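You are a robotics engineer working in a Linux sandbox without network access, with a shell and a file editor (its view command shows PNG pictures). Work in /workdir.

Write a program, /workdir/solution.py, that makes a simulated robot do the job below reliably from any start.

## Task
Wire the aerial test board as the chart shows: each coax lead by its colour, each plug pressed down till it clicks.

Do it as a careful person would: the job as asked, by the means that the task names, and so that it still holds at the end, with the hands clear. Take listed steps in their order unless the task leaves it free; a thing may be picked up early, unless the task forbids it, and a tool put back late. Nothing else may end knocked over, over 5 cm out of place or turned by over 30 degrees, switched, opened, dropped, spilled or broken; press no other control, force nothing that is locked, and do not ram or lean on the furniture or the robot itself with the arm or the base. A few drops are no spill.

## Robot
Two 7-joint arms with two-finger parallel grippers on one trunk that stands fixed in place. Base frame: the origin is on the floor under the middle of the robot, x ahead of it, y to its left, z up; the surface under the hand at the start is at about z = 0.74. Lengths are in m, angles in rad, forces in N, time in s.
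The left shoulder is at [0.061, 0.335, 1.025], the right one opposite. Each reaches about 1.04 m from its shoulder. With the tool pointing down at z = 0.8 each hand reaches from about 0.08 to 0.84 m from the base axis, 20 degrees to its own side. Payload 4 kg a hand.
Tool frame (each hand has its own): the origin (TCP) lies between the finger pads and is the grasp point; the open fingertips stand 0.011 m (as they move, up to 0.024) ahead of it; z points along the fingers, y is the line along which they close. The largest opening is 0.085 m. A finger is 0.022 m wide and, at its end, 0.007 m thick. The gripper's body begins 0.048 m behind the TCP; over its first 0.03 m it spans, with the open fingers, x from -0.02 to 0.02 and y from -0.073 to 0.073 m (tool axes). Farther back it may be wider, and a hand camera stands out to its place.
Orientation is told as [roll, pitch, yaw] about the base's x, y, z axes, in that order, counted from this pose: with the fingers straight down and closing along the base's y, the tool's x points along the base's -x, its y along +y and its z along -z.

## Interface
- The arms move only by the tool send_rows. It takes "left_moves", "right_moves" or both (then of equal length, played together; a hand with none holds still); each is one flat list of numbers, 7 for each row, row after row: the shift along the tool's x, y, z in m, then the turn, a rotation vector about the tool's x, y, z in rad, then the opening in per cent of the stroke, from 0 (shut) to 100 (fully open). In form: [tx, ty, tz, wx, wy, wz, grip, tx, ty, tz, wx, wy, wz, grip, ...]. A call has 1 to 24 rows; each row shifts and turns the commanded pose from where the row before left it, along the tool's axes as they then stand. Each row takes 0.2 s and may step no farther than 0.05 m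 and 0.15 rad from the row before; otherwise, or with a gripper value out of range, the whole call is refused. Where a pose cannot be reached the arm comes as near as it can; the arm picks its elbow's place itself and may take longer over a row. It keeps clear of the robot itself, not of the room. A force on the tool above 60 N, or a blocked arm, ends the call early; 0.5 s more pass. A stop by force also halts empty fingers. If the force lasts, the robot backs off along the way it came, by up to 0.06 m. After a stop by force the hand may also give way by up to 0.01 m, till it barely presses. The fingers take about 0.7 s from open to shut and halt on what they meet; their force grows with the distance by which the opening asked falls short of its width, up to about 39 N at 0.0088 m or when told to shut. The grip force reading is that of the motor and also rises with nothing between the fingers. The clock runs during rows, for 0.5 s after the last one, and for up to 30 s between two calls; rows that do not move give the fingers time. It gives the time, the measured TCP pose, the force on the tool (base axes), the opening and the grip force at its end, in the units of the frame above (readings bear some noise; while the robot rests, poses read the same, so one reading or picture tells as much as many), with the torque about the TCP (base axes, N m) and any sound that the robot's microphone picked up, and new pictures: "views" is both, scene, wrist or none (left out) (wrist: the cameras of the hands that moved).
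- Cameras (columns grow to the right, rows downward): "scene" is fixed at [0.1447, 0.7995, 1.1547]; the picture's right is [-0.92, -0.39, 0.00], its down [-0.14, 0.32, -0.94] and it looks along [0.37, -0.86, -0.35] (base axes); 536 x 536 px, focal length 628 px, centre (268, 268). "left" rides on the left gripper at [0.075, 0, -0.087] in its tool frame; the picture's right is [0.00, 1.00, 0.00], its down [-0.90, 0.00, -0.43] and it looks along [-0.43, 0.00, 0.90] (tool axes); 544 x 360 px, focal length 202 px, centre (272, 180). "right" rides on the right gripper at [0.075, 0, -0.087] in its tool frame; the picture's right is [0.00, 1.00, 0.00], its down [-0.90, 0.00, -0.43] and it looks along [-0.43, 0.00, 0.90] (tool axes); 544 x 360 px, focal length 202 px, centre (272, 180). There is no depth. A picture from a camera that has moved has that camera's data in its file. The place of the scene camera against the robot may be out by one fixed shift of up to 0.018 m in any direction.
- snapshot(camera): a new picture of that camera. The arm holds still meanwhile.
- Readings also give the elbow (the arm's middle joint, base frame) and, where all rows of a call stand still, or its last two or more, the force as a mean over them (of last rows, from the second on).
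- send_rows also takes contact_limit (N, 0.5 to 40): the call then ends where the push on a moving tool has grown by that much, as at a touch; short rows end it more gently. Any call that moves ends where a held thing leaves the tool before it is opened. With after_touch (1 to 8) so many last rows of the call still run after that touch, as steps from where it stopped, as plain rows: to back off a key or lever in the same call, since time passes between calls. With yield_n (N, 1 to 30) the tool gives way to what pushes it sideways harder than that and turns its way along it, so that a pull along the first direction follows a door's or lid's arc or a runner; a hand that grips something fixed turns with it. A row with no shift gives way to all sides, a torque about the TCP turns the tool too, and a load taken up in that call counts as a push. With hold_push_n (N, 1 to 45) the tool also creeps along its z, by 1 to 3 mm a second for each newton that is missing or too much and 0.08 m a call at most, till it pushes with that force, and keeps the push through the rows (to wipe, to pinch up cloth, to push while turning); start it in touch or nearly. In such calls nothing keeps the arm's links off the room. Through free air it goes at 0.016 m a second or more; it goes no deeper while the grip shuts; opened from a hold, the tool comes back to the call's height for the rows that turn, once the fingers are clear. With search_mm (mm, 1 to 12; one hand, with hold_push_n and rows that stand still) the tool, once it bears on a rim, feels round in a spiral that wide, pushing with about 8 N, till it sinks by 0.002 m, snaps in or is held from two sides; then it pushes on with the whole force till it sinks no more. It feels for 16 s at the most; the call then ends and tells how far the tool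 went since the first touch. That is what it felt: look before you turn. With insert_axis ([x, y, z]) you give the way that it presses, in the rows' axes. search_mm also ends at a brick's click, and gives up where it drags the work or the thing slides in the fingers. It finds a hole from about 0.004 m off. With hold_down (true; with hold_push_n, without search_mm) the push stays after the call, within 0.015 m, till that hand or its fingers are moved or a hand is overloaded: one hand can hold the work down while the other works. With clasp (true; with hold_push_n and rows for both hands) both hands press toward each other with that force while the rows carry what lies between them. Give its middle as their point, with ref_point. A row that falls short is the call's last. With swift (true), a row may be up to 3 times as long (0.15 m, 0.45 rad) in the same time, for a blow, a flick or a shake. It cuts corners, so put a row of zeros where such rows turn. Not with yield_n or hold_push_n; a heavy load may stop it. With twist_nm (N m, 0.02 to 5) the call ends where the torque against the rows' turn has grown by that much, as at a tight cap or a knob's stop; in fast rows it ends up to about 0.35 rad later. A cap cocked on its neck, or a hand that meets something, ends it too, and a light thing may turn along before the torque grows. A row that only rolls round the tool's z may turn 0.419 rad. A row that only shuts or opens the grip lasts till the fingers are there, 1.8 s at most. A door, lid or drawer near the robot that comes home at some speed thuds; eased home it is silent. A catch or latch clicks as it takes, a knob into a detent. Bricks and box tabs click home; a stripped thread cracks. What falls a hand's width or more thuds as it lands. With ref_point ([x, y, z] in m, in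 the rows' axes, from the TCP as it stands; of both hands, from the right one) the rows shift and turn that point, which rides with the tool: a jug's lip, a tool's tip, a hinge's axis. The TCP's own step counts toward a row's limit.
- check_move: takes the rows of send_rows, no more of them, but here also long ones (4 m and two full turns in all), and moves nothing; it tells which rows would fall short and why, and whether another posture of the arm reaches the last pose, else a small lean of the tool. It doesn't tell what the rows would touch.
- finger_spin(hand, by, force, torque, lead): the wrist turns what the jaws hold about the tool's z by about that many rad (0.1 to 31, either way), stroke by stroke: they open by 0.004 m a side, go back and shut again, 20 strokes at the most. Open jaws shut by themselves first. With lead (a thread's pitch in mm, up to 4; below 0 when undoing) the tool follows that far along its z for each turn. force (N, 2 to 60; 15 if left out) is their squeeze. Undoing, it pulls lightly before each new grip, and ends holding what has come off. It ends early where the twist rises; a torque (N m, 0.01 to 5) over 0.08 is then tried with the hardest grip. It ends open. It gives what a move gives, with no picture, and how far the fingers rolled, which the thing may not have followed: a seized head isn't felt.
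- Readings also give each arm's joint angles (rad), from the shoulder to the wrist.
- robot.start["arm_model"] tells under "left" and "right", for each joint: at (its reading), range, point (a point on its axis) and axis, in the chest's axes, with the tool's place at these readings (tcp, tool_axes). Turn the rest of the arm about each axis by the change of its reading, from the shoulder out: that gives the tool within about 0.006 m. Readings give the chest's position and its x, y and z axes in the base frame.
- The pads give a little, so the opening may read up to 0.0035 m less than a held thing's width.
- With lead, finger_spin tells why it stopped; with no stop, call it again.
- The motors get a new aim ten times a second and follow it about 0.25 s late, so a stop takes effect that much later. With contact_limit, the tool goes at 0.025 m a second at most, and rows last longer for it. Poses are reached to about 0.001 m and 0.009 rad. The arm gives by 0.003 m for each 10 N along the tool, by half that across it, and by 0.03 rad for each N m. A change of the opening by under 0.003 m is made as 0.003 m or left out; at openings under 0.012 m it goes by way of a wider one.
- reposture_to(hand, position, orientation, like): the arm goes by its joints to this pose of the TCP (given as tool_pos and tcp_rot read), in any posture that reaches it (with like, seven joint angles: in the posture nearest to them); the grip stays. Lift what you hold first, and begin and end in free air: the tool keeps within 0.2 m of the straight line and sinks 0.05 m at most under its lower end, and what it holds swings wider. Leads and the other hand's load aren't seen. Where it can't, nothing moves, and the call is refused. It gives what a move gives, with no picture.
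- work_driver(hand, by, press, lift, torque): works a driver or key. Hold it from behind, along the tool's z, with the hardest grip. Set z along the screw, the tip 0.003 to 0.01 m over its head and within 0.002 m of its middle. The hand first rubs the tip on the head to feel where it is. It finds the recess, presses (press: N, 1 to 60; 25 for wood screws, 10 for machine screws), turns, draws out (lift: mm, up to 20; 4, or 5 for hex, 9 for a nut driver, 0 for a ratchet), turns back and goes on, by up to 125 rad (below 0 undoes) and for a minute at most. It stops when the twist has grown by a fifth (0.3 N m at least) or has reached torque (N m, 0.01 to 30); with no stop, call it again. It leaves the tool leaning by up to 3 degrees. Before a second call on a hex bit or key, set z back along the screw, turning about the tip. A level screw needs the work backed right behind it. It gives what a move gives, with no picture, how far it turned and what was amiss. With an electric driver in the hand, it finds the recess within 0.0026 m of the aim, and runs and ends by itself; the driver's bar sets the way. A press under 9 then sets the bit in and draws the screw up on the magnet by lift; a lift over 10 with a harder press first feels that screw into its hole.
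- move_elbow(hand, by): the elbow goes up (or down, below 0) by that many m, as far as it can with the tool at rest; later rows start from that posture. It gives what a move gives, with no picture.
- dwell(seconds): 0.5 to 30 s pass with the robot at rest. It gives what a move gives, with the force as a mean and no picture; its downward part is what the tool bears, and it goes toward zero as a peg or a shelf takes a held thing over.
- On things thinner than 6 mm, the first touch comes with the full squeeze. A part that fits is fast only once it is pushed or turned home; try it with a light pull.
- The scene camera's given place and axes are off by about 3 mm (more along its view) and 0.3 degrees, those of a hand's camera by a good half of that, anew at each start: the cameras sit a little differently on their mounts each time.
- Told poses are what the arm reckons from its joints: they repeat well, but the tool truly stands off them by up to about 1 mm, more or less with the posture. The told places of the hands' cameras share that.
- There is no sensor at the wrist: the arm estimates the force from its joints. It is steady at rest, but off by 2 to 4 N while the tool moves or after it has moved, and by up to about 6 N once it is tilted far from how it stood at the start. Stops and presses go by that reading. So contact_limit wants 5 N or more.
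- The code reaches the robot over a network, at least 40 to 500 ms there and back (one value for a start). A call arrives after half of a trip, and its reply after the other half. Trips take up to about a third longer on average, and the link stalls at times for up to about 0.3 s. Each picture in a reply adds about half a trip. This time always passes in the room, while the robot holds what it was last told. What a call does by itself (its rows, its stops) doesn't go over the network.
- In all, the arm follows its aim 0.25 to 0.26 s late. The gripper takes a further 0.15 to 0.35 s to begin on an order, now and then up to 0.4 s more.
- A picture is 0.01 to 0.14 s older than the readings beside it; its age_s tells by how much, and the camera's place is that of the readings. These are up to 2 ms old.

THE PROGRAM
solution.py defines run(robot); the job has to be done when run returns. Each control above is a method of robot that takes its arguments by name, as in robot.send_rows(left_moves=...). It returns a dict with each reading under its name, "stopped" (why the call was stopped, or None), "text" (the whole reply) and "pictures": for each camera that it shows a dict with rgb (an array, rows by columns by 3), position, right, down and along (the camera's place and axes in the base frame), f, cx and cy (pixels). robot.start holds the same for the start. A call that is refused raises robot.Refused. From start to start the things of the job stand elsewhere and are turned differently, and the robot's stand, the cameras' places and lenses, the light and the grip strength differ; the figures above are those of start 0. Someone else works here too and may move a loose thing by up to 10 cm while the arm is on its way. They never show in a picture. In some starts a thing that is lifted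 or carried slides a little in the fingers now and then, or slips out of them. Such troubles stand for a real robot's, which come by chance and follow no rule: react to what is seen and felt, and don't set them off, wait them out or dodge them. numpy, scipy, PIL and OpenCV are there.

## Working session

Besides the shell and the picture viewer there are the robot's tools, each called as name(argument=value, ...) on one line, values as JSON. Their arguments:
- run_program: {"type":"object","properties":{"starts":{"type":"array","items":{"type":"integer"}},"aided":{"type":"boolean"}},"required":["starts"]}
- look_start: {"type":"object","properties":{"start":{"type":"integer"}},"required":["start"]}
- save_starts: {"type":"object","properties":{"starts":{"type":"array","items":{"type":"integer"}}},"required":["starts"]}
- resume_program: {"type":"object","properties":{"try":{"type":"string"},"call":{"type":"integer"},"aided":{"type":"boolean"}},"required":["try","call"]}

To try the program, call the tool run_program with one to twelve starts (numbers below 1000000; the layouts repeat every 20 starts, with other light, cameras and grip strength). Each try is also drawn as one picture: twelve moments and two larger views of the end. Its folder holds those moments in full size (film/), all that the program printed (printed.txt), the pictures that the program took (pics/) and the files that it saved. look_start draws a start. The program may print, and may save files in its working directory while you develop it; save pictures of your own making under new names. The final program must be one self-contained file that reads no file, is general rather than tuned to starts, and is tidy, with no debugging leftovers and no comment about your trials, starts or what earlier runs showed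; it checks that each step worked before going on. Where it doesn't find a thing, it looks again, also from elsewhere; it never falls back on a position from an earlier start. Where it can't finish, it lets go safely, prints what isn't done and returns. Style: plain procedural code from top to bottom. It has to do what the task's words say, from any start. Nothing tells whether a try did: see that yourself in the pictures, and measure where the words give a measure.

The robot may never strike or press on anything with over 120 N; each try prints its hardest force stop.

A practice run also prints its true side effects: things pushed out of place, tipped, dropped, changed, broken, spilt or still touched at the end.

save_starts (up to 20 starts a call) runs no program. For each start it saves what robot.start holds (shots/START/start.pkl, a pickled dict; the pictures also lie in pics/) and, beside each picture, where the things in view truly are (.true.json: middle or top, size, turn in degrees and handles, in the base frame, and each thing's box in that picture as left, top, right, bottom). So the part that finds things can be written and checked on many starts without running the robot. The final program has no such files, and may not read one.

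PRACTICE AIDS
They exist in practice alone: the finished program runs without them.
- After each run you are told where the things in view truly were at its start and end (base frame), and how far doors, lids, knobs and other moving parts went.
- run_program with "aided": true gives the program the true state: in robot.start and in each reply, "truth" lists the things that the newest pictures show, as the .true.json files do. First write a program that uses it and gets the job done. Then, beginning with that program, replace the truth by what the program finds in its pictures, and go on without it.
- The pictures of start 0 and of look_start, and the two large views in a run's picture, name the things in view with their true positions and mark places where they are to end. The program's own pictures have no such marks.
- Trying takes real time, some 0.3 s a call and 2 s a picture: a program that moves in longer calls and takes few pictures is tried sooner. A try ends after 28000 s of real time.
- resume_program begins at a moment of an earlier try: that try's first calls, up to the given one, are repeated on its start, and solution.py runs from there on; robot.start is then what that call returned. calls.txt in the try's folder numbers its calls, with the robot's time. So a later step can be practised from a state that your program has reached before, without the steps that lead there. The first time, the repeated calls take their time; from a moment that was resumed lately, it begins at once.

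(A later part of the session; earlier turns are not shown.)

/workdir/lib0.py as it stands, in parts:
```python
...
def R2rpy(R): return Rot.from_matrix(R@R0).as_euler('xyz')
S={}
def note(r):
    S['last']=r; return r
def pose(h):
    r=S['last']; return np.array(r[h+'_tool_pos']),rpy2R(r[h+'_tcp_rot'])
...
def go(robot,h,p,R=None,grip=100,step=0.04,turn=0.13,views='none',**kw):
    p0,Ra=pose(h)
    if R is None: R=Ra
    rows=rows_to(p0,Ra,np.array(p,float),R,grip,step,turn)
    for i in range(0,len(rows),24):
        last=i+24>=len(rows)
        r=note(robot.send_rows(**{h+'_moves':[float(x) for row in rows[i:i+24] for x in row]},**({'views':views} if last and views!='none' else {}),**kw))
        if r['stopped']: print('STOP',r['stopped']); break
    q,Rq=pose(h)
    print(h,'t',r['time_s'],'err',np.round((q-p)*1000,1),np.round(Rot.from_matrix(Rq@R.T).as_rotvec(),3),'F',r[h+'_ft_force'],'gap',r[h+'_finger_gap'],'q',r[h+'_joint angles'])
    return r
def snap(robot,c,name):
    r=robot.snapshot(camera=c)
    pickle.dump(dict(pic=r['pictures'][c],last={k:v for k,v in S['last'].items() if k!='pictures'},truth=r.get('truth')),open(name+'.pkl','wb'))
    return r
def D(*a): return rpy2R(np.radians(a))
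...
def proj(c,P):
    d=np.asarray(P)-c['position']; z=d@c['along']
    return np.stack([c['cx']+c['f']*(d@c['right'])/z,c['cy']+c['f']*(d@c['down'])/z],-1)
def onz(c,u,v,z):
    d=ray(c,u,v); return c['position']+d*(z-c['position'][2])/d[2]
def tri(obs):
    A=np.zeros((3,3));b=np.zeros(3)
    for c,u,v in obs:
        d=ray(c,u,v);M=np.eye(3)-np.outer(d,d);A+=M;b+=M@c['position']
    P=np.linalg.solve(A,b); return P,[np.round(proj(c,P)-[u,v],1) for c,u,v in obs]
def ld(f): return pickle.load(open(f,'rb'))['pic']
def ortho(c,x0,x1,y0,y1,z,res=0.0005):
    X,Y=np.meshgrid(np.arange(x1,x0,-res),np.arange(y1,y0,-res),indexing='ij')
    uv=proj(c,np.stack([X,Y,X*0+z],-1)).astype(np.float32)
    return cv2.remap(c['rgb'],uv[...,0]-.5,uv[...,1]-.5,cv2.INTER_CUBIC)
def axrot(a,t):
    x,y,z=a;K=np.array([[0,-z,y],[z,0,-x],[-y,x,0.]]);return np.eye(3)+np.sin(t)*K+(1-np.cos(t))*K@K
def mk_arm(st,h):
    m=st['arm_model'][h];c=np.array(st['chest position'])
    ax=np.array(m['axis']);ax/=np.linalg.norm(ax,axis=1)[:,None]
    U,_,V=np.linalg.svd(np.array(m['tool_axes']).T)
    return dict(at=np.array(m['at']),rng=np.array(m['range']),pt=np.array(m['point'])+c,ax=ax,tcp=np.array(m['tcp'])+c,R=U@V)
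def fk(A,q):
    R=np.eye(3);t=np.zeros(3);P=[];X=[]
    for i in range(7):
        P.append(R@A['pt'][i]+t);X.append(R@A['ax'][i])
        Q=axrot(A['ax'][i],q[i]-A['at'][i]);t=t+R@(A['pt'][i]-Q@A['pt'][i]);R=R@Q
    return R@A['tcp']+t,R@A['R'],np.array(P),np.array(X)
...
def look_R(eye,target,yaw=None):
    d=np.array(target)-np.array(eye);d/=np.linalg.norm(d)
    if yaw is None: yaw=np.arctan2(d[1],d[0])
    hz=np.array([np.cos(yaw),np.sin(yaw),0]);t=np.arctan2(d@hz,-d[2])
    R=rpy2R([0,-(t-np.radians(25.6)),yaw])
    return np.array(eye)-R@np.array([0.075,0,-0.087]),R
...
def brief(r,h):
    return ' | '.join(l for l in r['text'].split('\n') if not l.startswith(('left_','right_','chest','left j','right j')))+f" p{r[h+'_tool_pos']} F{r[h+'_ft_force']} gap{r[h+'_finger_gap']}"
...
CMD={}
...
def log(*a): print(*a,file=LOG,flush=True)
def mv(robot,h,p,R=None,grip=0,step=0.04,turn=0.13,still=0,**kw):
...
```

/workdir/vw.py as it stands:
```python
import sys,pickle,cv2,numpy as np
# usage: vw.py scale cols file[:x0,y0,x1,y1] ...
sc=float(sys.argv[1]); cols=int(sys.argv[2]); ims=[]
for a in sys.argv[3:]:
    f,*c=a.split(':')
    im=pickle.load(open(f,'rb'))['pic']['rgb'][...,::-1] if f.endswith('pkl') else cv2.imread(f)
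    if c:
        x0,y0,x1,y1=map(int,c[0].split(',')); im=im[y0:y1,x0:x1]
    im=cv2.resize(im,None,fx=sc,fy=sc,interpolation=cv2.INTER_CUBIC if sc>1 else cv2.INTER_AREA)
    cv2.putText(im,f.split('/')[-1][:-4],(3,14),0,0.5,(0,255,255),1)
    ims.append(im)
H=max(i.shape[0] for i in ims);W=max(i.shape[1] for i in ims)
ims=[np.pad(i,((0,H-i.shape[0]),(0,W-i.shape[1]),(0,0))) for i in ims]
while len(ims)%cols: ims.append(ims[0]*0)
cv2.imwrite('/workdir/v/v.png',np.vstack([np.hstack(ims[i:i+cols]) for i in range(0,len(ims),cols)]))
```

View /workdir/v/v.png

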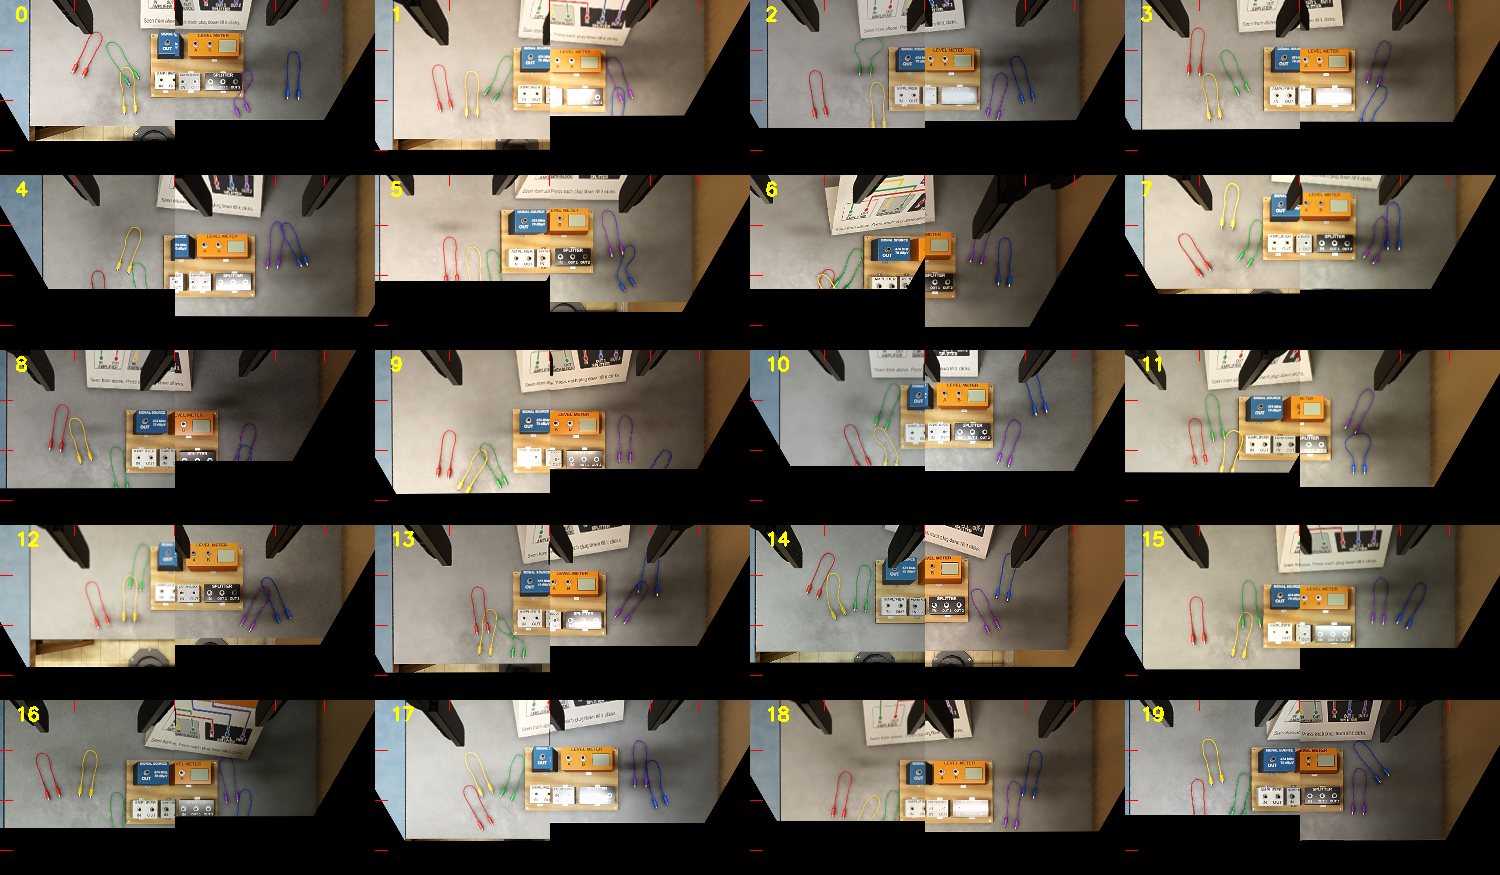

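```bash
cd /workdir
python3 -c "
exec(open('lib0.py').read())
np.set_printoptions(precision=4,suppress=True,linewidth=150)
for i in (0,7):
  st=pickle.load(open(f'shots/{i}/start.pkl','rb'))
  for h in ('left','right'):
    A=mk_arm(st,h);x,R,P,X=fk(A,np.zeros(7));print(h,x,R.round(2).tolist());print(P.T);print(X.T.round(2))
" | head -18
cat >> lib0.py <<'EOF'
def RZ(t): c,s=np.cos(t),np.sin(t);o=0*t;return np.stack([np.stack([c,-s,o],-1),np.stack([s,c,o],-1),np.stack([o,o,o+1],-1)],-2)
def RY(t): c,s=np.cos(t),np.sin(t);o=0*t;return np.stack([np.stack([c,o,s],-1),np.stack([o,o+1,o],-1),np.stack([-s,o,c],-1)],-2)
EOF
```

```text
left [0.0598 0.3288 2.0693] [[-1.0, 0.0, -0.0], [-0.0, -1.0, 0.0], [-0.0, 0.0, 1.0]]
[[0.0599 0.0599 0.0599 0.0599 0.0598 0.0598 0.0598]
 [0.3301 0.3354 0.3418 0.3354 0.3291 0.329  0.3288]
 [0.8963 1.0247 1.2351 1.4454 1.6539 1.7598 1.9272]]
[[ 0.  0. -0. -0. -0.  0. -0.]
 [ 0.  1.  0.  1.  0.  1.  0.]
 [-1.  0.  1. -0.  1. -0.  1.]]
right [ 0.0599 -0.3285  2.0693] [[-1.0, 0.0, 0.0], [-0.0, -1.0, 0.0], [0.0, 0.0, 1.0]]
[[ 0.0599  0.0599  0.0599  0.0599  0.0599  0.0599  0.0599]
 [-0.3299 -0.3352 -0.3416 -0.3352 -0.3288 -0.3287 -0.3285]
 [ 0.8963  1.0247  1.2351  1.4455  1.6539  1.7598  1.9273]]
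[[ 0. -0.  0. -0.  0. -0. -0.]
 [ 0.  1. -0.  1. -0.  1. -0.]
 [ 1.  0. -1. -0. -1. -0. -1.]]
left [0.0599 0.3288 2.0694] [[-1.0, -0.0, 0.0], [0.0, -1.0, -0.0], [0.0, -0.0, 1.0]]
[[0.0599 0.0599 0.0599 0.0599 0.0599 0.0599 0.0599]
 [0.3302 0.3356 0.342  0.3356 0.3292 0.329  0.3288]
 [0.8964 1.0248 1.2352 1.4455 1.654  1.7599 1.9274]]
```

```bash
cd /workdir; cat >> lib0.py <<'EOF'
def arm2(st,h):
    A=mk_arm(st,h);x,R,P,X=fk(A,np.zeros(7))
    A.update(sign=np.round(X[:,1]+X[:,2]),Rz=R,S=np.r_[P[0,:2],P[1,2]],up=P[3,2]-P[1,2],fore=P[5,2]-P[3,2],hand=x[2]-P[5,2])
    return A
def wrap(a): return (a+np.pi)%(2*np.pi)-np.pi
def zyz(M):
    a=np.arctan2(M[:,1,2],M[:,0,2]);b=np.arccos(np.clip(M[:,2,2],-1,1));c=np.arctan2(M[:,2,1],-M[:,2,0])
    return np.stack([a,b,c],1),np.stack([a+np.pi,-b,c+np.pi],1)
def postures(A,p,R,n=48):
    W=p-A['hand']*R[:,2];d=W-A['S'];L=np.linalg.norm(d);e=d/L
    c4=(L*L-A['up']**2-A['fore']**2)/(2*A['up']*A['fore'])
    if abs(c4)>=1: return np.zeros((0,7)),np.zeros((0,3))
    q4=np.arccos(c4);al=np.arctan2(A['fore']*np.sin(q4),A['up']+A['fore']*c4)
    u=np.array([0,0,1.])-e*e[2];u/=np.linalg.norm(u);v=np.cross(e,u);s=np.linspace(-2.1,2.1,n)[:,None]
    o=np.cos(s)*u+np.sin(s)*v;z=np.cos(al)*e+np.sin(al)*o;x=np.sin(al)*e-np.cos(al)*o
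    U=np.stack([x,np.cross(z,x),z],-1);Wr=(U@RY(np.array(q4))).transpose(0,2,1)@R@A['Rz'].T
    Q=np.vstack([np.c_[a,np.full(n,q4),b] for a in zyz(U) for b in zyz(Wr)])
    return wrap(Q*A['sign']),np.tile(A['S']+A['up']*z,(4,1))
EOF
cat > solution.py <<'EOF'
exec(open('/workdir/lib0.py').read())
def run(robot):
    st=note(robot.start);arms={h:arm2(st,h) for h in ('left','right')}
    def rp(h,p,R,**kw):
        A=arms[h];q0=np.array(S['last'][h+'_joint angles']);p=np.array(p)
        Q,E=postures(A,p,R);ok=np.all((Q>A['rng'][:,0]+.05)&(Q<A['rng'][:,1]-.05),1)
        c=np.linalg.norm(Q-q0,axis=1)+9*~ok+np.maximum(0,1.25-E[:,2])*3;q=Q[c.argmin()];t=S['last']['time_s']
        try: r=note(robot.reposture_to(hand=h,position=list(p),orientation=list(R2rpy(R)),like=list(q)))
        except robot.Refused as e: log('REF',e);return
        log(h,'dt %.1f dq %.2f'%(r['time_s']-t,np.abs(q-q0).max()),'err',np.round((pose(h)[0]-p)*1e3,1),'q-like',np.round(r[h+'_joint angles']-q,2),brief(r,h)[:100])
    def view(h,eye,target,yaw,name):
        rp(h,*look_R(eye,target,np.radians(yaw)));snap(robot,h,name)
    rp('left',[0.4,0.45,1.05],D(0,0,0))
    c=np.array([0.53,-0.085,0.77])
    view('right',[0.42,-0.085,1.0],c,0,'r0')
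    view('right',[0.55,-0.085,1.02],c+[0.04,0,0],0,'r1')
    view('right',[0.50,-0.20,0.98],c+[0,0.03,0],60,'r2')
    view('right',[0.50,0.04,0.98],c+[0,-0.03,0],-60,'r3')
    view('right',[0.55,-0.10,1.0],c+[0,0.06,0],100,'r4')
    view('right',[0.52,-0.085,1.03],[0.80,-0.085,0.92],0,'r5')
    view('right',[0.55,-0.2,1.05],[0.80,-0.085,0.92],20,'r6')
    view('right',[0.35,-0.35,1.1],[0.60,-0.7,0.75],-45,'r7')
    view('right',[0.45,-0.25,1.1],[0.15,0,0.9],120,'r8')
    for k in range(5): rp('right',[0.4,-0.3+0.04*k,0.95],D(0,40-20*k,30))
    rp('right',[0.4,-0.1,0.95],D(0,0,0));mv(robot,'right',[0.4,-0.1,0.95],D(0,0,0),grip=18)
    log(S['last']['right_joint angles'])
    view('left',[0.41,0.2,1.03],[0.39,-0.1,1.06],-90,'l0')
    rp('right',[0.4,-0.1,0.95],D(0,0,-90));snap(robot,'left','l1')
    CMD.clear();mv(robot,'right',[0.4,-0.1,0.95],D(0,0,-90),grip=40);snap(robot,'left','l2')
EOF
```

```text
(no output)
```

run_program(starts=[0])

```text
start 0: the program ran to its end; ended at 92 s after 32 calls; force stops 0; side effects: none; picture: runs/009_start0/film.png
truly, at the start (base frame, m): yellow coax lead middle [0.466, 0.191, 0.743]; yellow coax plug middle [0.365, 0.203, 0.747], turned -84.0 degrees; yellow coax plug middle [0.369, 0.16, 0.747], turned -84.0 degrees; green coax lead middle [0.573, 0.23, 0.743]; green coax plug middle [0.478, 0.194, 0.747], turned -57.0 degrees; green coax plug middle [0.502, 0.157, 0.747], turned -57.0 degrees; red coax lead middle [0.609, 0.338, 0.743]; red coax plug middle [0.527, 0.399, 0.747], turned -114.0 degrees; red coax plug middle [0.51, 0.358, 0.747], turned -114.0 degrees; blue coax lead middle [0.525, -0.473, 0.743]; blue coax plug middle [0.427, -0.446, 0.747], turned -93.0 degrees; blue coax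 plug middle [0.425, -0.49, 0.747], turned -93.0 degrees; purple coax lead middle [0.454, -0.272, 0.75]; purple coax plug middle [0.354, -0.245, 0.747], turned -65.0 degrees; purple coax plug middle [0.372, -0.285, 0.747], turned -65.0 degrees; wiring chart middle [0.78, -0.071, 0.873], turned -91.0 degrees
truly, at the end (base frame, m): yellow coax lead middle [0.466, 0.191, 0.743]; yellow coax plug middle [0.365, 0.203, 0.747], turned -84.0 degrees; yellow coax plug middle [0.369, 0.16, 0.747], turned -84.0 degrees; green coax lead middle [0.573, 0.23, 0.743]; green coax plug middle [0.478, 0.194, 0.747], turned -57.0 degrees; green coax plug middle [0.502, 0.157, 0.747], turned -57.0 degrees; red coax lead middle [0.609, 0.338, 0.743]; red coax plug middle [0.527, 0.399, 0.747], turned -114.0 degrees; red coax plug middle [0.51, 0.358, 0.747], turned -114.0 degrees; blue coax lead middle [0.525, -0.473, 0.743]; blue coax plug middle [0.427, -0.446, 0.747], turned -93.0 degrees; blue coax plug middle [0.425, -0.49, 0.747], turned -93.0 degrees; purple coax lead middle [0.454, -0.272, 0.75]; purple coax plug middle [0.354, -0.245, 0.747], turned -65.0 degrees; purple coax plug middle [0.372, -0.285, 0.747], turned -65.0 degrees; wiring chart middle [0.78, -0.071, 0.873], turned -91.0 degrees
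```

```bash
cd /workdir; d=$(ls -d runs/* | tail -1); cat $d/log.txt | cut -c1-170; python3 vw.py 0.9 3 $d/r{0,1,2,3,4,5,6,7,8}.pkl
```

```text
left dt 4.5 dq 1.48 err [0.3 0.  0. ] q-like [ 0.04  0.13 -0.08 -0.03  0.13  0.06 -0.12] time_s: 4.5 p[0.4003, 0.45, 1.05] F[-1.2, -3.1, -1.6] gap0.0852
right dt 1.9 dq 0.30 err [-0.1  0.5 -0.6] q-like [ 0.01  0.02  0.01 -0.02  0.01 -0.   -0.  ] time_s: 6.4 p[0.4948, -0.0845, 0.9123] F[1.6, -0.9, -0.2] gap0.0852
right dt 3.9 dq 0.95 err [-0.1 -0.6  0.6] q-like [ 0.01  0.01  0.02 -0.02 -0.01  0.    0.01] time_s: 10.3 p[0.5887, -0.0856, 0.9125] F[-0.3, 1.8, -1.3] gap0.0852
right dt 4.0 dq 1.03 err [-0.2  0.2 -0.1] q-like [ 0.03 -0.    0.06 -0.02 -0.01 -0.04  0.02] time_s: 14.3 p[0.5431, -0.1248, 0.9045] F[0.8, 0.2, -1.1] gap0.0852
right dt 7.3 dq 2.07 err [-0.1  0.1  0.1] q-like [ 0.03  0.01  0.06 -0.03 -0.03 -0.02  0.02] time_s: 21.6 p[0.5443, -0.0367, 0.9071] F[1.0, -1.0, 0.9] gap0.0852
right dt 10.2 dq 3.05 err [-0.  -0.5  0.3] q-like [ 0.01 -0.    0.03  0.   -0.02 -0.01  0.02] time_s: 31.8 p[0.5389, -0.0377, 0.9048] F[-0.4, 1.4, 0.7] gap0.0852
right dt 4.9 dq 1.27 err [-0.1 -0.4  0.1] q-like [ 0.05  0.01  0.09  0.03 -0.08  0.04  0.09] time_s: 36.7 p[0.6341, -0.0854, 1.0175] F[1.4, 1.9, 0.3] gap0.0852
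right dt 3.5 dq 0.69 err [0.2 0.  0.1] q-like [ 0.01 -0.04 -0.01  0.02  0.05 -0.02 -0.03] time_s: 40.2 p[0.6564, -0.1613, 1.0298] F[1.3, 1.7, -0.7] gap0.0852
right dt 4.5 dq 1.09 err [ 0.3 -0.1  0.3] q-like [0.03 0.01 0.09 0.02 0.01 0.04 0.05] time_s: 44.7 p[0.4243, -0.4241, 1.0529] F[1.2, 2.2, -1.0] gap0.0852
right dt 5.3 dq 1.34 err [0.3 0.5 0. ] q-like [-0.06 -0.02 -0.04  0.03  0.03 -0.    0.01] time_s: 50.0 p[0.3944, -0.1528, 1.0733] F[-0.7, 0.4, 0.1] gap0.0852
right dt 5.3 dq 1.56 err [-0.2 -0.1 -0.2] q-like [ 0.02 -0.03  0.    0.03  0.02 -0.   -0.  ] time_s: 55.3 p[0.3998, -0.3001, 0.9498] F[0.0, 2.7, 1.9] gap0.0852
right dt 1.7 dq 0.24 err [ 0.  -0.2 -0.2] q-like [ 0.03 -0.04  0.    0.03  0.04 -0.01 -0.02] time_s: 57.0 p[0.4, -0.2602, 0.9498] F[-0.2, -0.7, -0.3] gap0.0852
right dt 2.0 dq 0.33 err [0.1 0.2 0.5] q-like [ 0.04 -0.04  0.03  0.03  0.04 -0.01 -0.01] time_s: 59.0 p[0.4001, -0.2198, 0.9505] F[0.4, 0.7, -1.4] gap0.0852
right dt 2.3 dq 0.42 err [-0.1  0.1 -0.2] q-like [ 0.08 -0.08  0.06  0.03  0.09 -0.05 -0.06] time_s: 61.3 p[0.3999, -0.1799, 0.9498] F[2.0, -0.9, 0.4] gap0.0852
right dt 3.5 dq 0.85 err [ 0.4 -0.2  0. ] q-like [-0.31  0.05 -0.2   0.02  0.89  0.06 -0.83] time_s: 64.8 p[0.4004, -0.1402, 0.95] F[0.6, -0.7, -0.4] gap0.0852
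right dt 5.0 dq 1.40 err [ 0.7 -0.1 -0.3] q-like [ 0.04 -0.02  0.04  0.03  0.02  0.    0.01] time_s: 69.8 p[0.4007, -0.1001, 0.9497] F[-0.4, -0.1, 0.1] gap0.0852
[1.471, 0.714, 1.471, 1.805, -0.74, 1.332, -2.96]
left dt 7.7 dq 2.31 err [-0.1  0.  -0.4] q-like [ 0.03  0.03  0.03 -0.02  0.02  0.    0.01] time_s: 79.3 p[0.4099, 0.0927, 1.0705] F[0.0, 0.9, -2.8] gap0.0852
right dt 9.7 dq 2.59 err [ 0.4 -0.3 -0.1] q-like [-0.05 -0.   -0.    0.03  0.01  0.03  0.03] time_s: 89.0 p[0.4004, -0.1003, 0.9499] F[1.0, 0.8, 0.5] gap0.0156
```

View /workdir/v/v.png

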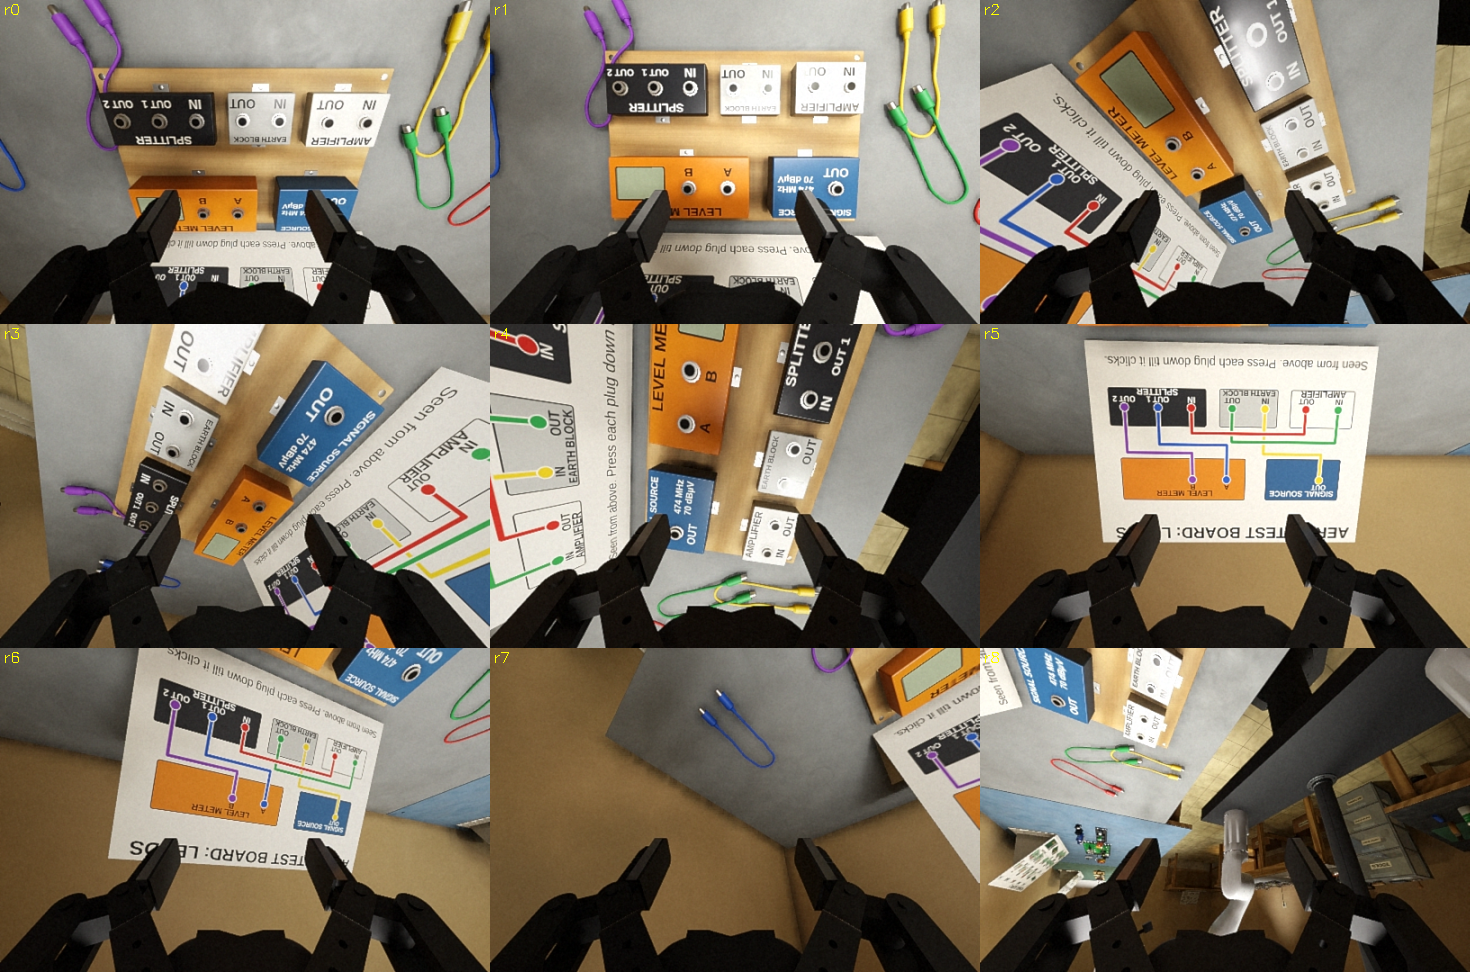

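```bash
cd /workdir; python3 -c "
exec(open('lib0.py').read())
d='runs/009_start0/'
cs=[ld(d+f'r{i}.pkl') for i in range(5)]+[ld('runs/002_start0/a2.pkl')]
So=np.array([[.471,.063,.782],[.471,.017,.782],[.471,-.0405,.776],[.471,-.0875,.776],[.471,-.1427,.78],[.471,-.1885,.78],[.471,-.235,.78],[.60,.04,.796],[.60,-.085,.796],[.60,-.131,.796]])
rows=[]
for c in cs:
    rows.append(np.hstack([ortho(c,s[0]-.016,s[0]+.016,s[1]-.016,s[1]+.016,s[2],0.00032)[:100,:100] for s in So]))
a=np.vstack(rows)
def side(c,ax):
    Z,X=np.meshgrid(np.arange(0.04,-0.26,-0.001),np.arange(-0.12,0.12,0.001),indexing='ij')
    R=D(0,0,0 if ax==0 else -90);P=np.array([.4,-.1,.95])+Z[...,None]*R[:,2]+X[...,None]*R[:,ax]
    uv=proj(c,P).astype(np.float32);im=cv2.remap(c['rgb'],uv[...,0]-.5,uv[...,1]-.5,cv2.INTER_CUBIC)[::-1].copy()
    im=(255*(im/255.)**0.6).astype(np.uint8)
    for k in range(20,240,50): cv2.line(im,(k,0),(k,300),(255,0,0),1)
    for k in range(10,300,50): cv2.line(im,(0,k),(240,k),(255,0,0),1)
    return im[:300,:240]
b=np.vstack([np.hstack([side(ld(d+'l0.pkl'),0),side(ld(d+'l1.pkl'),1)]),np.hstack([side(ld(d+'l2.pkl'),1),cv2.resize(ld(d+'l0.pkl')['rgb'][:,130:418],(240,300))])])
cv2.imwrite('v/v.png',np.hstack([a,b])[...,::-1])
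"
```

```text
(no output)
```

View /workdir/v/v.png

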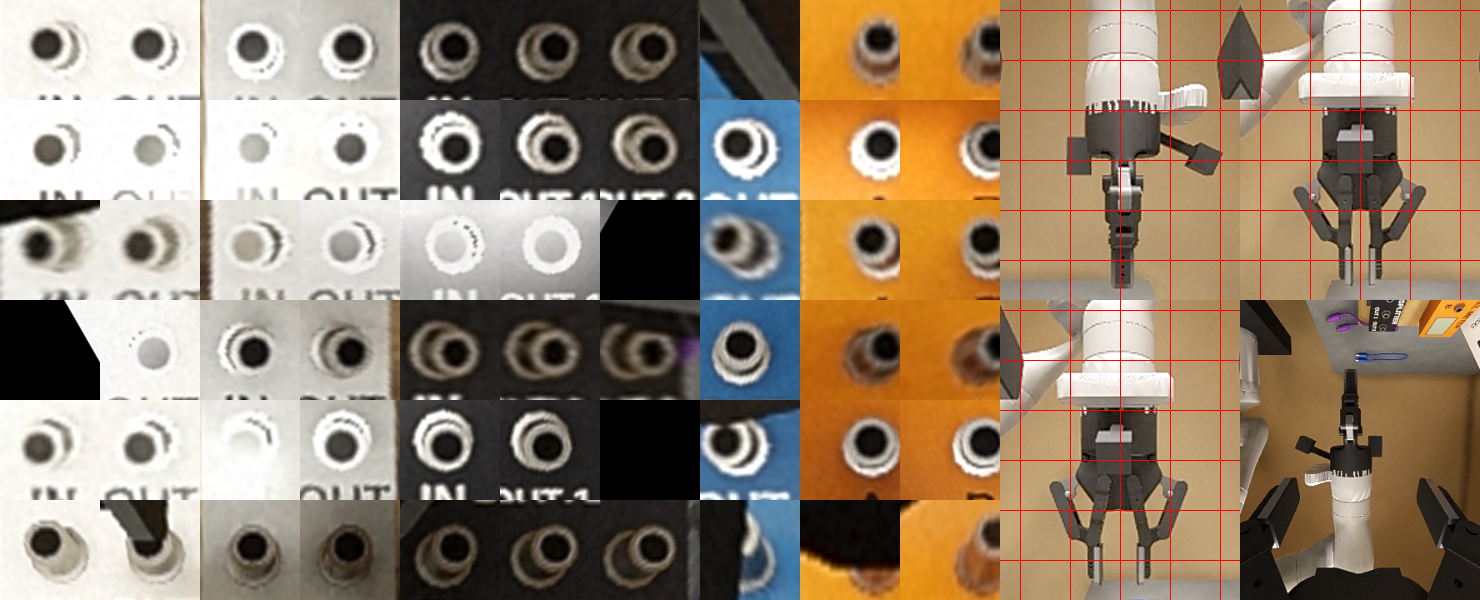

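```bash
cd /workdir; cat > ba.py <<'EOF'
exec(open('lib0.py').read())
from scipy.optimize import least_squares
np.set_printoptions(precision=4,suppress=True,linewidth=150)
d='runs/009_start0/'
cs=[ld(d+f'r{i}.pkl') for i in range(5)]+[ld('runs/002_start0/a%d.pkl'%i) for i in (0,1,2)]
So=np.array([[.471,.063,.782],[.471,.017,.782],[.471,-.0405,.776],[.471,-.0875,.776],[.471,-.1427,.78],[.471,-.1885,.78],[.471,-.235,.78],[.602,.04,.796],[.603,-.092,.796],[.603,-.14,.796]])
res=0.00025;g=np.arange(-28,29)*res;rr=np.hypot(*np.meshgrid(g,g));T=np.clip((rr-0.0047)/0.001+.5,0,1).astype(np.float32);M=(rr<0.0062).astype(np.float32)
obs=[]
for k,c in enumerate(cs):
    gray=c['rgb'].mean(2).astype(np.float32)
    for j,s in enumerate(So):
        G=np.arange(-52,53)*res;X,Y=np.meshgrid(s[0]+G,s[1]+G,indexing='ij');uv=proj(c,np.stack([X,Y,X*0+s[2]],-1)).astype(np.float32)
        if uv.min()<0 or uv[...,0].max()>544 or uv[...,1].max()>360: continue
        p=cv2.remap(gray,uv[...,0]-.5,uv[...,1]-.5,cv2.INTER_CUBIC)
        m=np.nan_to_num(cv2.matchTemplate(p,T,cv2.TM_CCOEFF_NORMED,mask=M));i,jj=np.unravel_index(m.argmax(),m.shape)
        if m.max()>0.8: obs.append((k,j,uv[i+28,jj+28],m.max()))
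print(len(obs))
def cam(c,x):
    B=np.stack([c['right'],c['down'],c['along']],1);B2=B@Rot.from_rotvec(x[3:]).as_matrix()
    return dict(c,position=c['position']+B@x[:3],right=B2[:,0],down=B2[:,1],along=B2[:,2])
def f(x):
    P=x[6:].reshape(-1,3);cc=[cam(c,x[:6]) for c in cs]
    return np.r_[np.concatenate([proj(cc[k],P[j])-uv for k,j,uv,_ in obs]),x[:3]/0.002*.3,x[3:6]/0.003*.3]
r=least_squares(f,np.r_[np.zeros(6),So.ravel()],loss='soft_l1',f_scale=0.5,x_scale=1e-3)
print(r.x[:6]);print(r.x[6:].reshape(-1,3));print('rms',np.median(np.abs(r.fun)),np.abs(r.fun).max())
cs=[cam(ld(d+f'r{i}.pkl'),r.x[:6]) for i in range(9)]
def o(i,x,y): return (cs[i],(x-490*(i%3))/.9,(y-324*(i//3))/.9)
for n,ob in dict(cS2=[(5,1124,407),(6,175,705)],cAI=[(5,1338,410),(6,355,763),(4,557,561)],cSO=[(5,1319,480),(6,335,818)],cB=[(5,1192,480),(6,232,799)],cBL=[(5,1378,347),(6,384,723),(3,443,367)],cTR=[(5,1103,542),(6,108,858)],cTL=[(5,1356,542),(6,352,870)]).items():
    print(n,*tri([o(*q) for q in ob]))
print('corner',onz(*o(7,606,738),0.74),onz(*o(7,790,845),0.74),'edge',onz(*o(4,885,480),0.74))
a=np.vstack([ortho(cs[1],0.39,0.69,-0.29,0.12,0.752,0.0006)[150:500],ortho(cs[1],0.39,0.69,-0.29,0.12,0.79,0.0006)[:270]])
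pickle.dump(cs,open('cs.pkl','wb'))
EOF
python3 ba.py
```

```text
62
[ 0.0014 -0.0011 -0.0007 -0.0017 -0.0002  0.0006]
[[ 0.4713  0.0639  0.7845]
 [ 0.4711  0.0178  0.7848]
 [ 0.471  -0.0401  0.7765]
 [ 0.4709 -0.0859  0.7765]
 [ 0.4708 -0.1428  0.7804]
 [ 0.4706 -0.1889  0.78  ]
 [ 0.4706 -0.2347  0.7802]
 [ 0.6008  0.0444  0.7992]
 [ 0.6007 -0.0931  0.7987]
 [ 0.6009 -0.1431  0.7983]]
rms 0.12985299112781945 0.9006630353586615
cS2 [ 0.7268 -0.2316  0.8232] [array([-0.1, -0.1]), array([0. , 0.1])]
cAI [0.7324 0.0892 0.8228] [array([0.2, 0. ]), array([0.1, 0. ]), array([ 0. , -0.3])]
cSO [0.7875 0.0696 0.9153] [array([0.2, 0.5]), array([-0.1, -0.5])]
cB [ 0.7821 -0.1343  0.9169] [array([0., 0.]), array([-0., -0.])]
cBL [0.6887 0.1396 0.7463] [array([ 0.5, -0.8]), array([-0.4,  0.9]), array([-1.1,  0.2])]
cTR [ 0.8308 -0.2824  1.0064] [array([-0. , -0.1]), array([-0. ,  0.1])]
cTL [0.8338 0.1356 1.0044] [array([-0.9, -1.9]), array([0.8, 1.6])]
corner [ 0.2993 -0.6789  0.74  ] [ 0.9734 -0.6534  0.74  ] edge [ 0.3142 -0.0642  0.74  ]
```

```bash
cd /workdir
python3 -c "
exec(open('lib0.py').read())
cs=pickle.load(open('cs.pkl','rb'))
def plane(c,o,eu,ev,u0,u1,v0,v1,res=0.0006):
    U,V=np.meshgrid(np.arange(u1,u0,-res),np.arange(v1,v0,-res),indexing='ij')
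    uv=proj(c,o+U[...,None]*np.array(eu)+V[...,None]*np.array(ev)).astype(np.float32)
    im=cv2.remap(c['rgb'],uv[...,0]-.5,uv[...,1]-.5,cv2.INTER_CUBIC)
    for u in np.arange(-0.3,0.4,0.05):
        k=int(round((u1-u)/res));cv2.line(im,(0,k),(12,k),(255,0,0),1);cv2.putText(im,'%d'%round(u*1000),(13,k+4),0,0.35,(255,0,0),1)
        k=int(round((v1-u)/res));cv2.line(im,(k,0),(k,10),(255,0,0),1);cv2.putText(im,'%d'%round(u*1000),(k+2,10),0,0.35,(255,0,0),1)
    return im
o=np.array([.471,-.0855,0]);X=[1,0,0];Y=[0,1,0]
a=[plane(cs[1],o+[0,0,.791],X,Y,.08,.2,-.21,.21),plane(cs[1],o+[0,0,.773],X,Y,-.045,.045,-.21,.21),plane(cs[1],o+[0,0,.751],X,Y,-.075,0.2,-.21,.21)]
t=np.radians(-1);Rz=axrot([0,0,1],t)
b=plane(cs[5],np.array([.684,-.071,.74]),Rz@[0.5,0,.866],Rz@[0,1,0],-.01,.32,-.22,.22)
a=np.vstack([i[:,:700] for i in a]);b=np.pad(b,((0,a.shape[0]-b.shape[0]),(0,0),(0,0)))
cv2.imwrite('v/v.png',np.hstack([a,b])[...,::-1])
"
```

```text
(no output)
```

View /workdir/v/v.png

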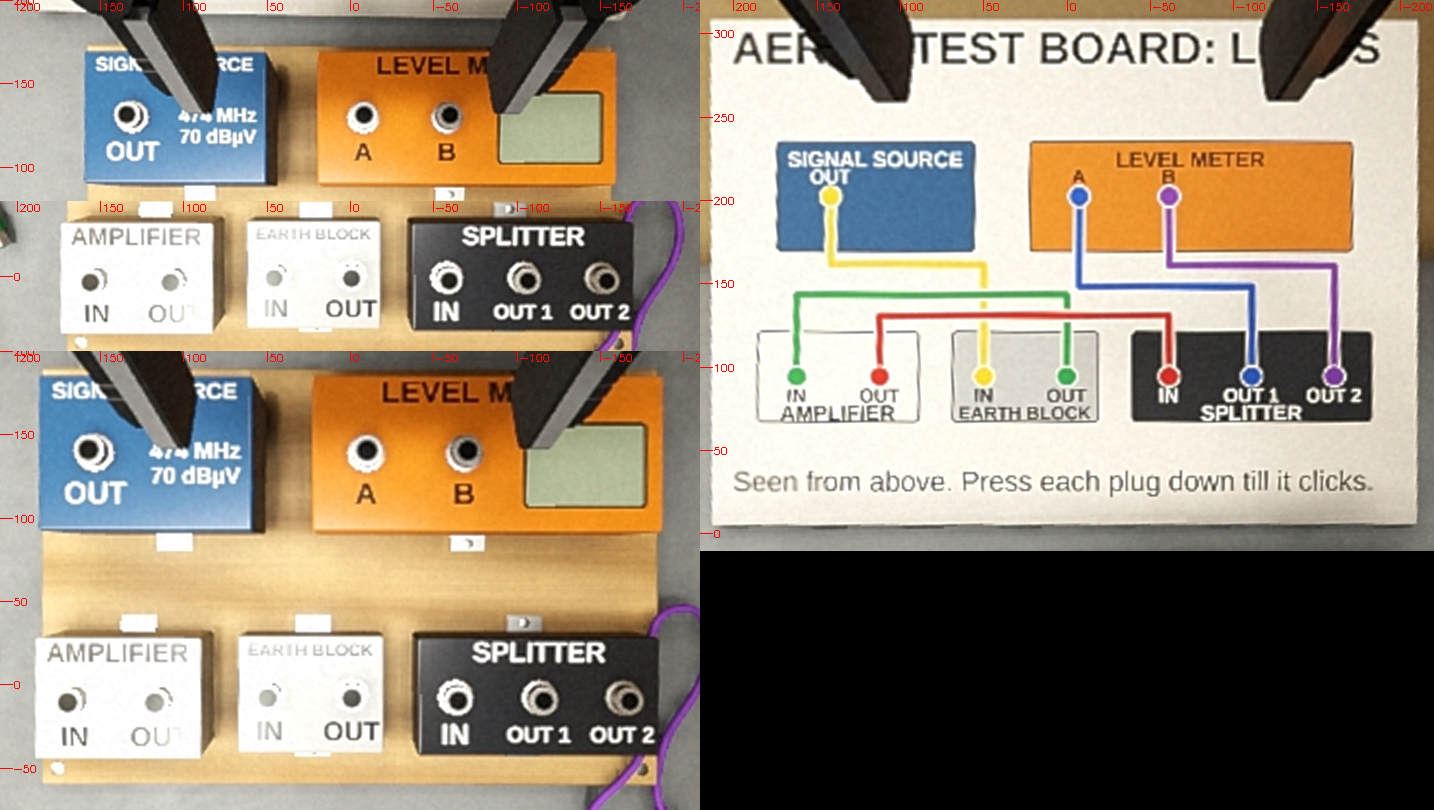

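```bash
cd /workdir
python3 -c "
exec(open('lib0.py').read())
import json,collections
st=collections.defaultdict(list)
for i in range(20):
    s=pickle.load(open(f'shots/{i}/start.pkl','rb'))
    for h in ('left','right'):
        c=s['pictures'][h];hsv=cv2.cvtColor(c['rgb'].astype(np.float32)/255,cv2.COLOR_RGB2HSV)
        g=c['rgb'][:200].reshape(-1,3).astype(float);m=(hsv[:200,:,1].ravel()<0.2)&(hsv[:200,:,2].ravel()>0.25)&(hsv[:200,:,2].ravel()<0.9);w=np.median(g[m]/g[m].mean(1,keepdims=True),0);st['cast'].append(w)
        for t in json.load(open(f'shots/{i}/pics/000_{h}.true.json'))['things']:
            if 'plug' in t['name'] and 'box' in t:
                u,v=proj(c,t['centre']).astype(int)
                if 2<u<540 and 2<v<205: st[t['name']].append(np.median(hsv[v-1:v+2,u-1:u+2].reshape(-1,3),0))
np.set_printoptions(precision=2,suppress=True,linewidth=150)
for k,v in st.items():
    v=np.array(v)
    if k.startswith('red'): v[:,0]=(v[:,0]+180)%360-180
    print(k,len(v),np.percentile(v,[2,50,98],axis=0).T.round(2).tolist())
c=ld('runs/009_start0/r1.pkl');c2=ld('runs/004_start0/c4.pkl');c3=ld('runs/002_start0/a4.pkl')
for n,cc,u,v in [('wood',c,260,150),('wood',c,320,160),('meter',c,210,190),('meter',c,275,185),('src',c,340,185),('src',c,400,190),('woodL',c2,300,70),('meterside',c2,320,235),('srcside',c2,400,220),('yel inhand',c2,272,205),('yel inhand',c2,272,225),('yel inhand',c2,272,240),('woodL',c3,100,235),('floor',c3,170,30),('wall',c2,100,300)]:
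    print(n,cv2.cvtColor(cc['rgb'].astype(np.float32)/255,cv2.COLOR_RGB2HSV)[v-2:v+3,u-2:u+3].mean((0,1)),end='; ')
"
```

```text
cast 40 [[1.0, 1.05, 1.09], [1.0, 1.01, 1.03], [0.9, 0.93, 0.99]]
yellow coax plug 52 [[43.64, 50.69, 60.0], [0.32, 0.61, 0.95], [0.64, 0.96, 1.0]]
green coax plug 58 [[115.52, 125.75, 134.21], [0.38, 0.54, 0.7], [0.4, 0.71, 0.96]]
red coax plug 34 [[2.92, 5.23, 10.44], [0.39, 0.62, 0.81], [0.68, 0.93, 1.0]]
purple coax plug 52 [[278.51, 290.57, 300.8], [0.4, 0.53, 0.64], [0.43, 0.59, 0.85]]
blue coax plug 34 [[220.24, 222.63, 224.9], [0.45, 0.67, 0.78], [0.27, 0.55, 0.93]]
wood [39.1   0.39  0.97]; wood [39.58  0.36  0.96]; meter [32.55  0.86  0.94]; meter [34.78  0.58  0.99]; src [209.09   0.35   0.82]; src [206.88   0.46   0.76]; woodL [30.48  0.66  0.46]; meterside [26.22  0.84  0.73]; srcside [207.41   0.35   0.3 ]; yel inhand [43.04  0.95  0.55]; yel inhand [43.85  0.94  0.62]; yel inhand [46.43  0.85  0.77]; woodL [35.6   0.52  0.87]; floor [34.65  0.15  0.39]; wall [32.18  0.55  0.59]; 
```

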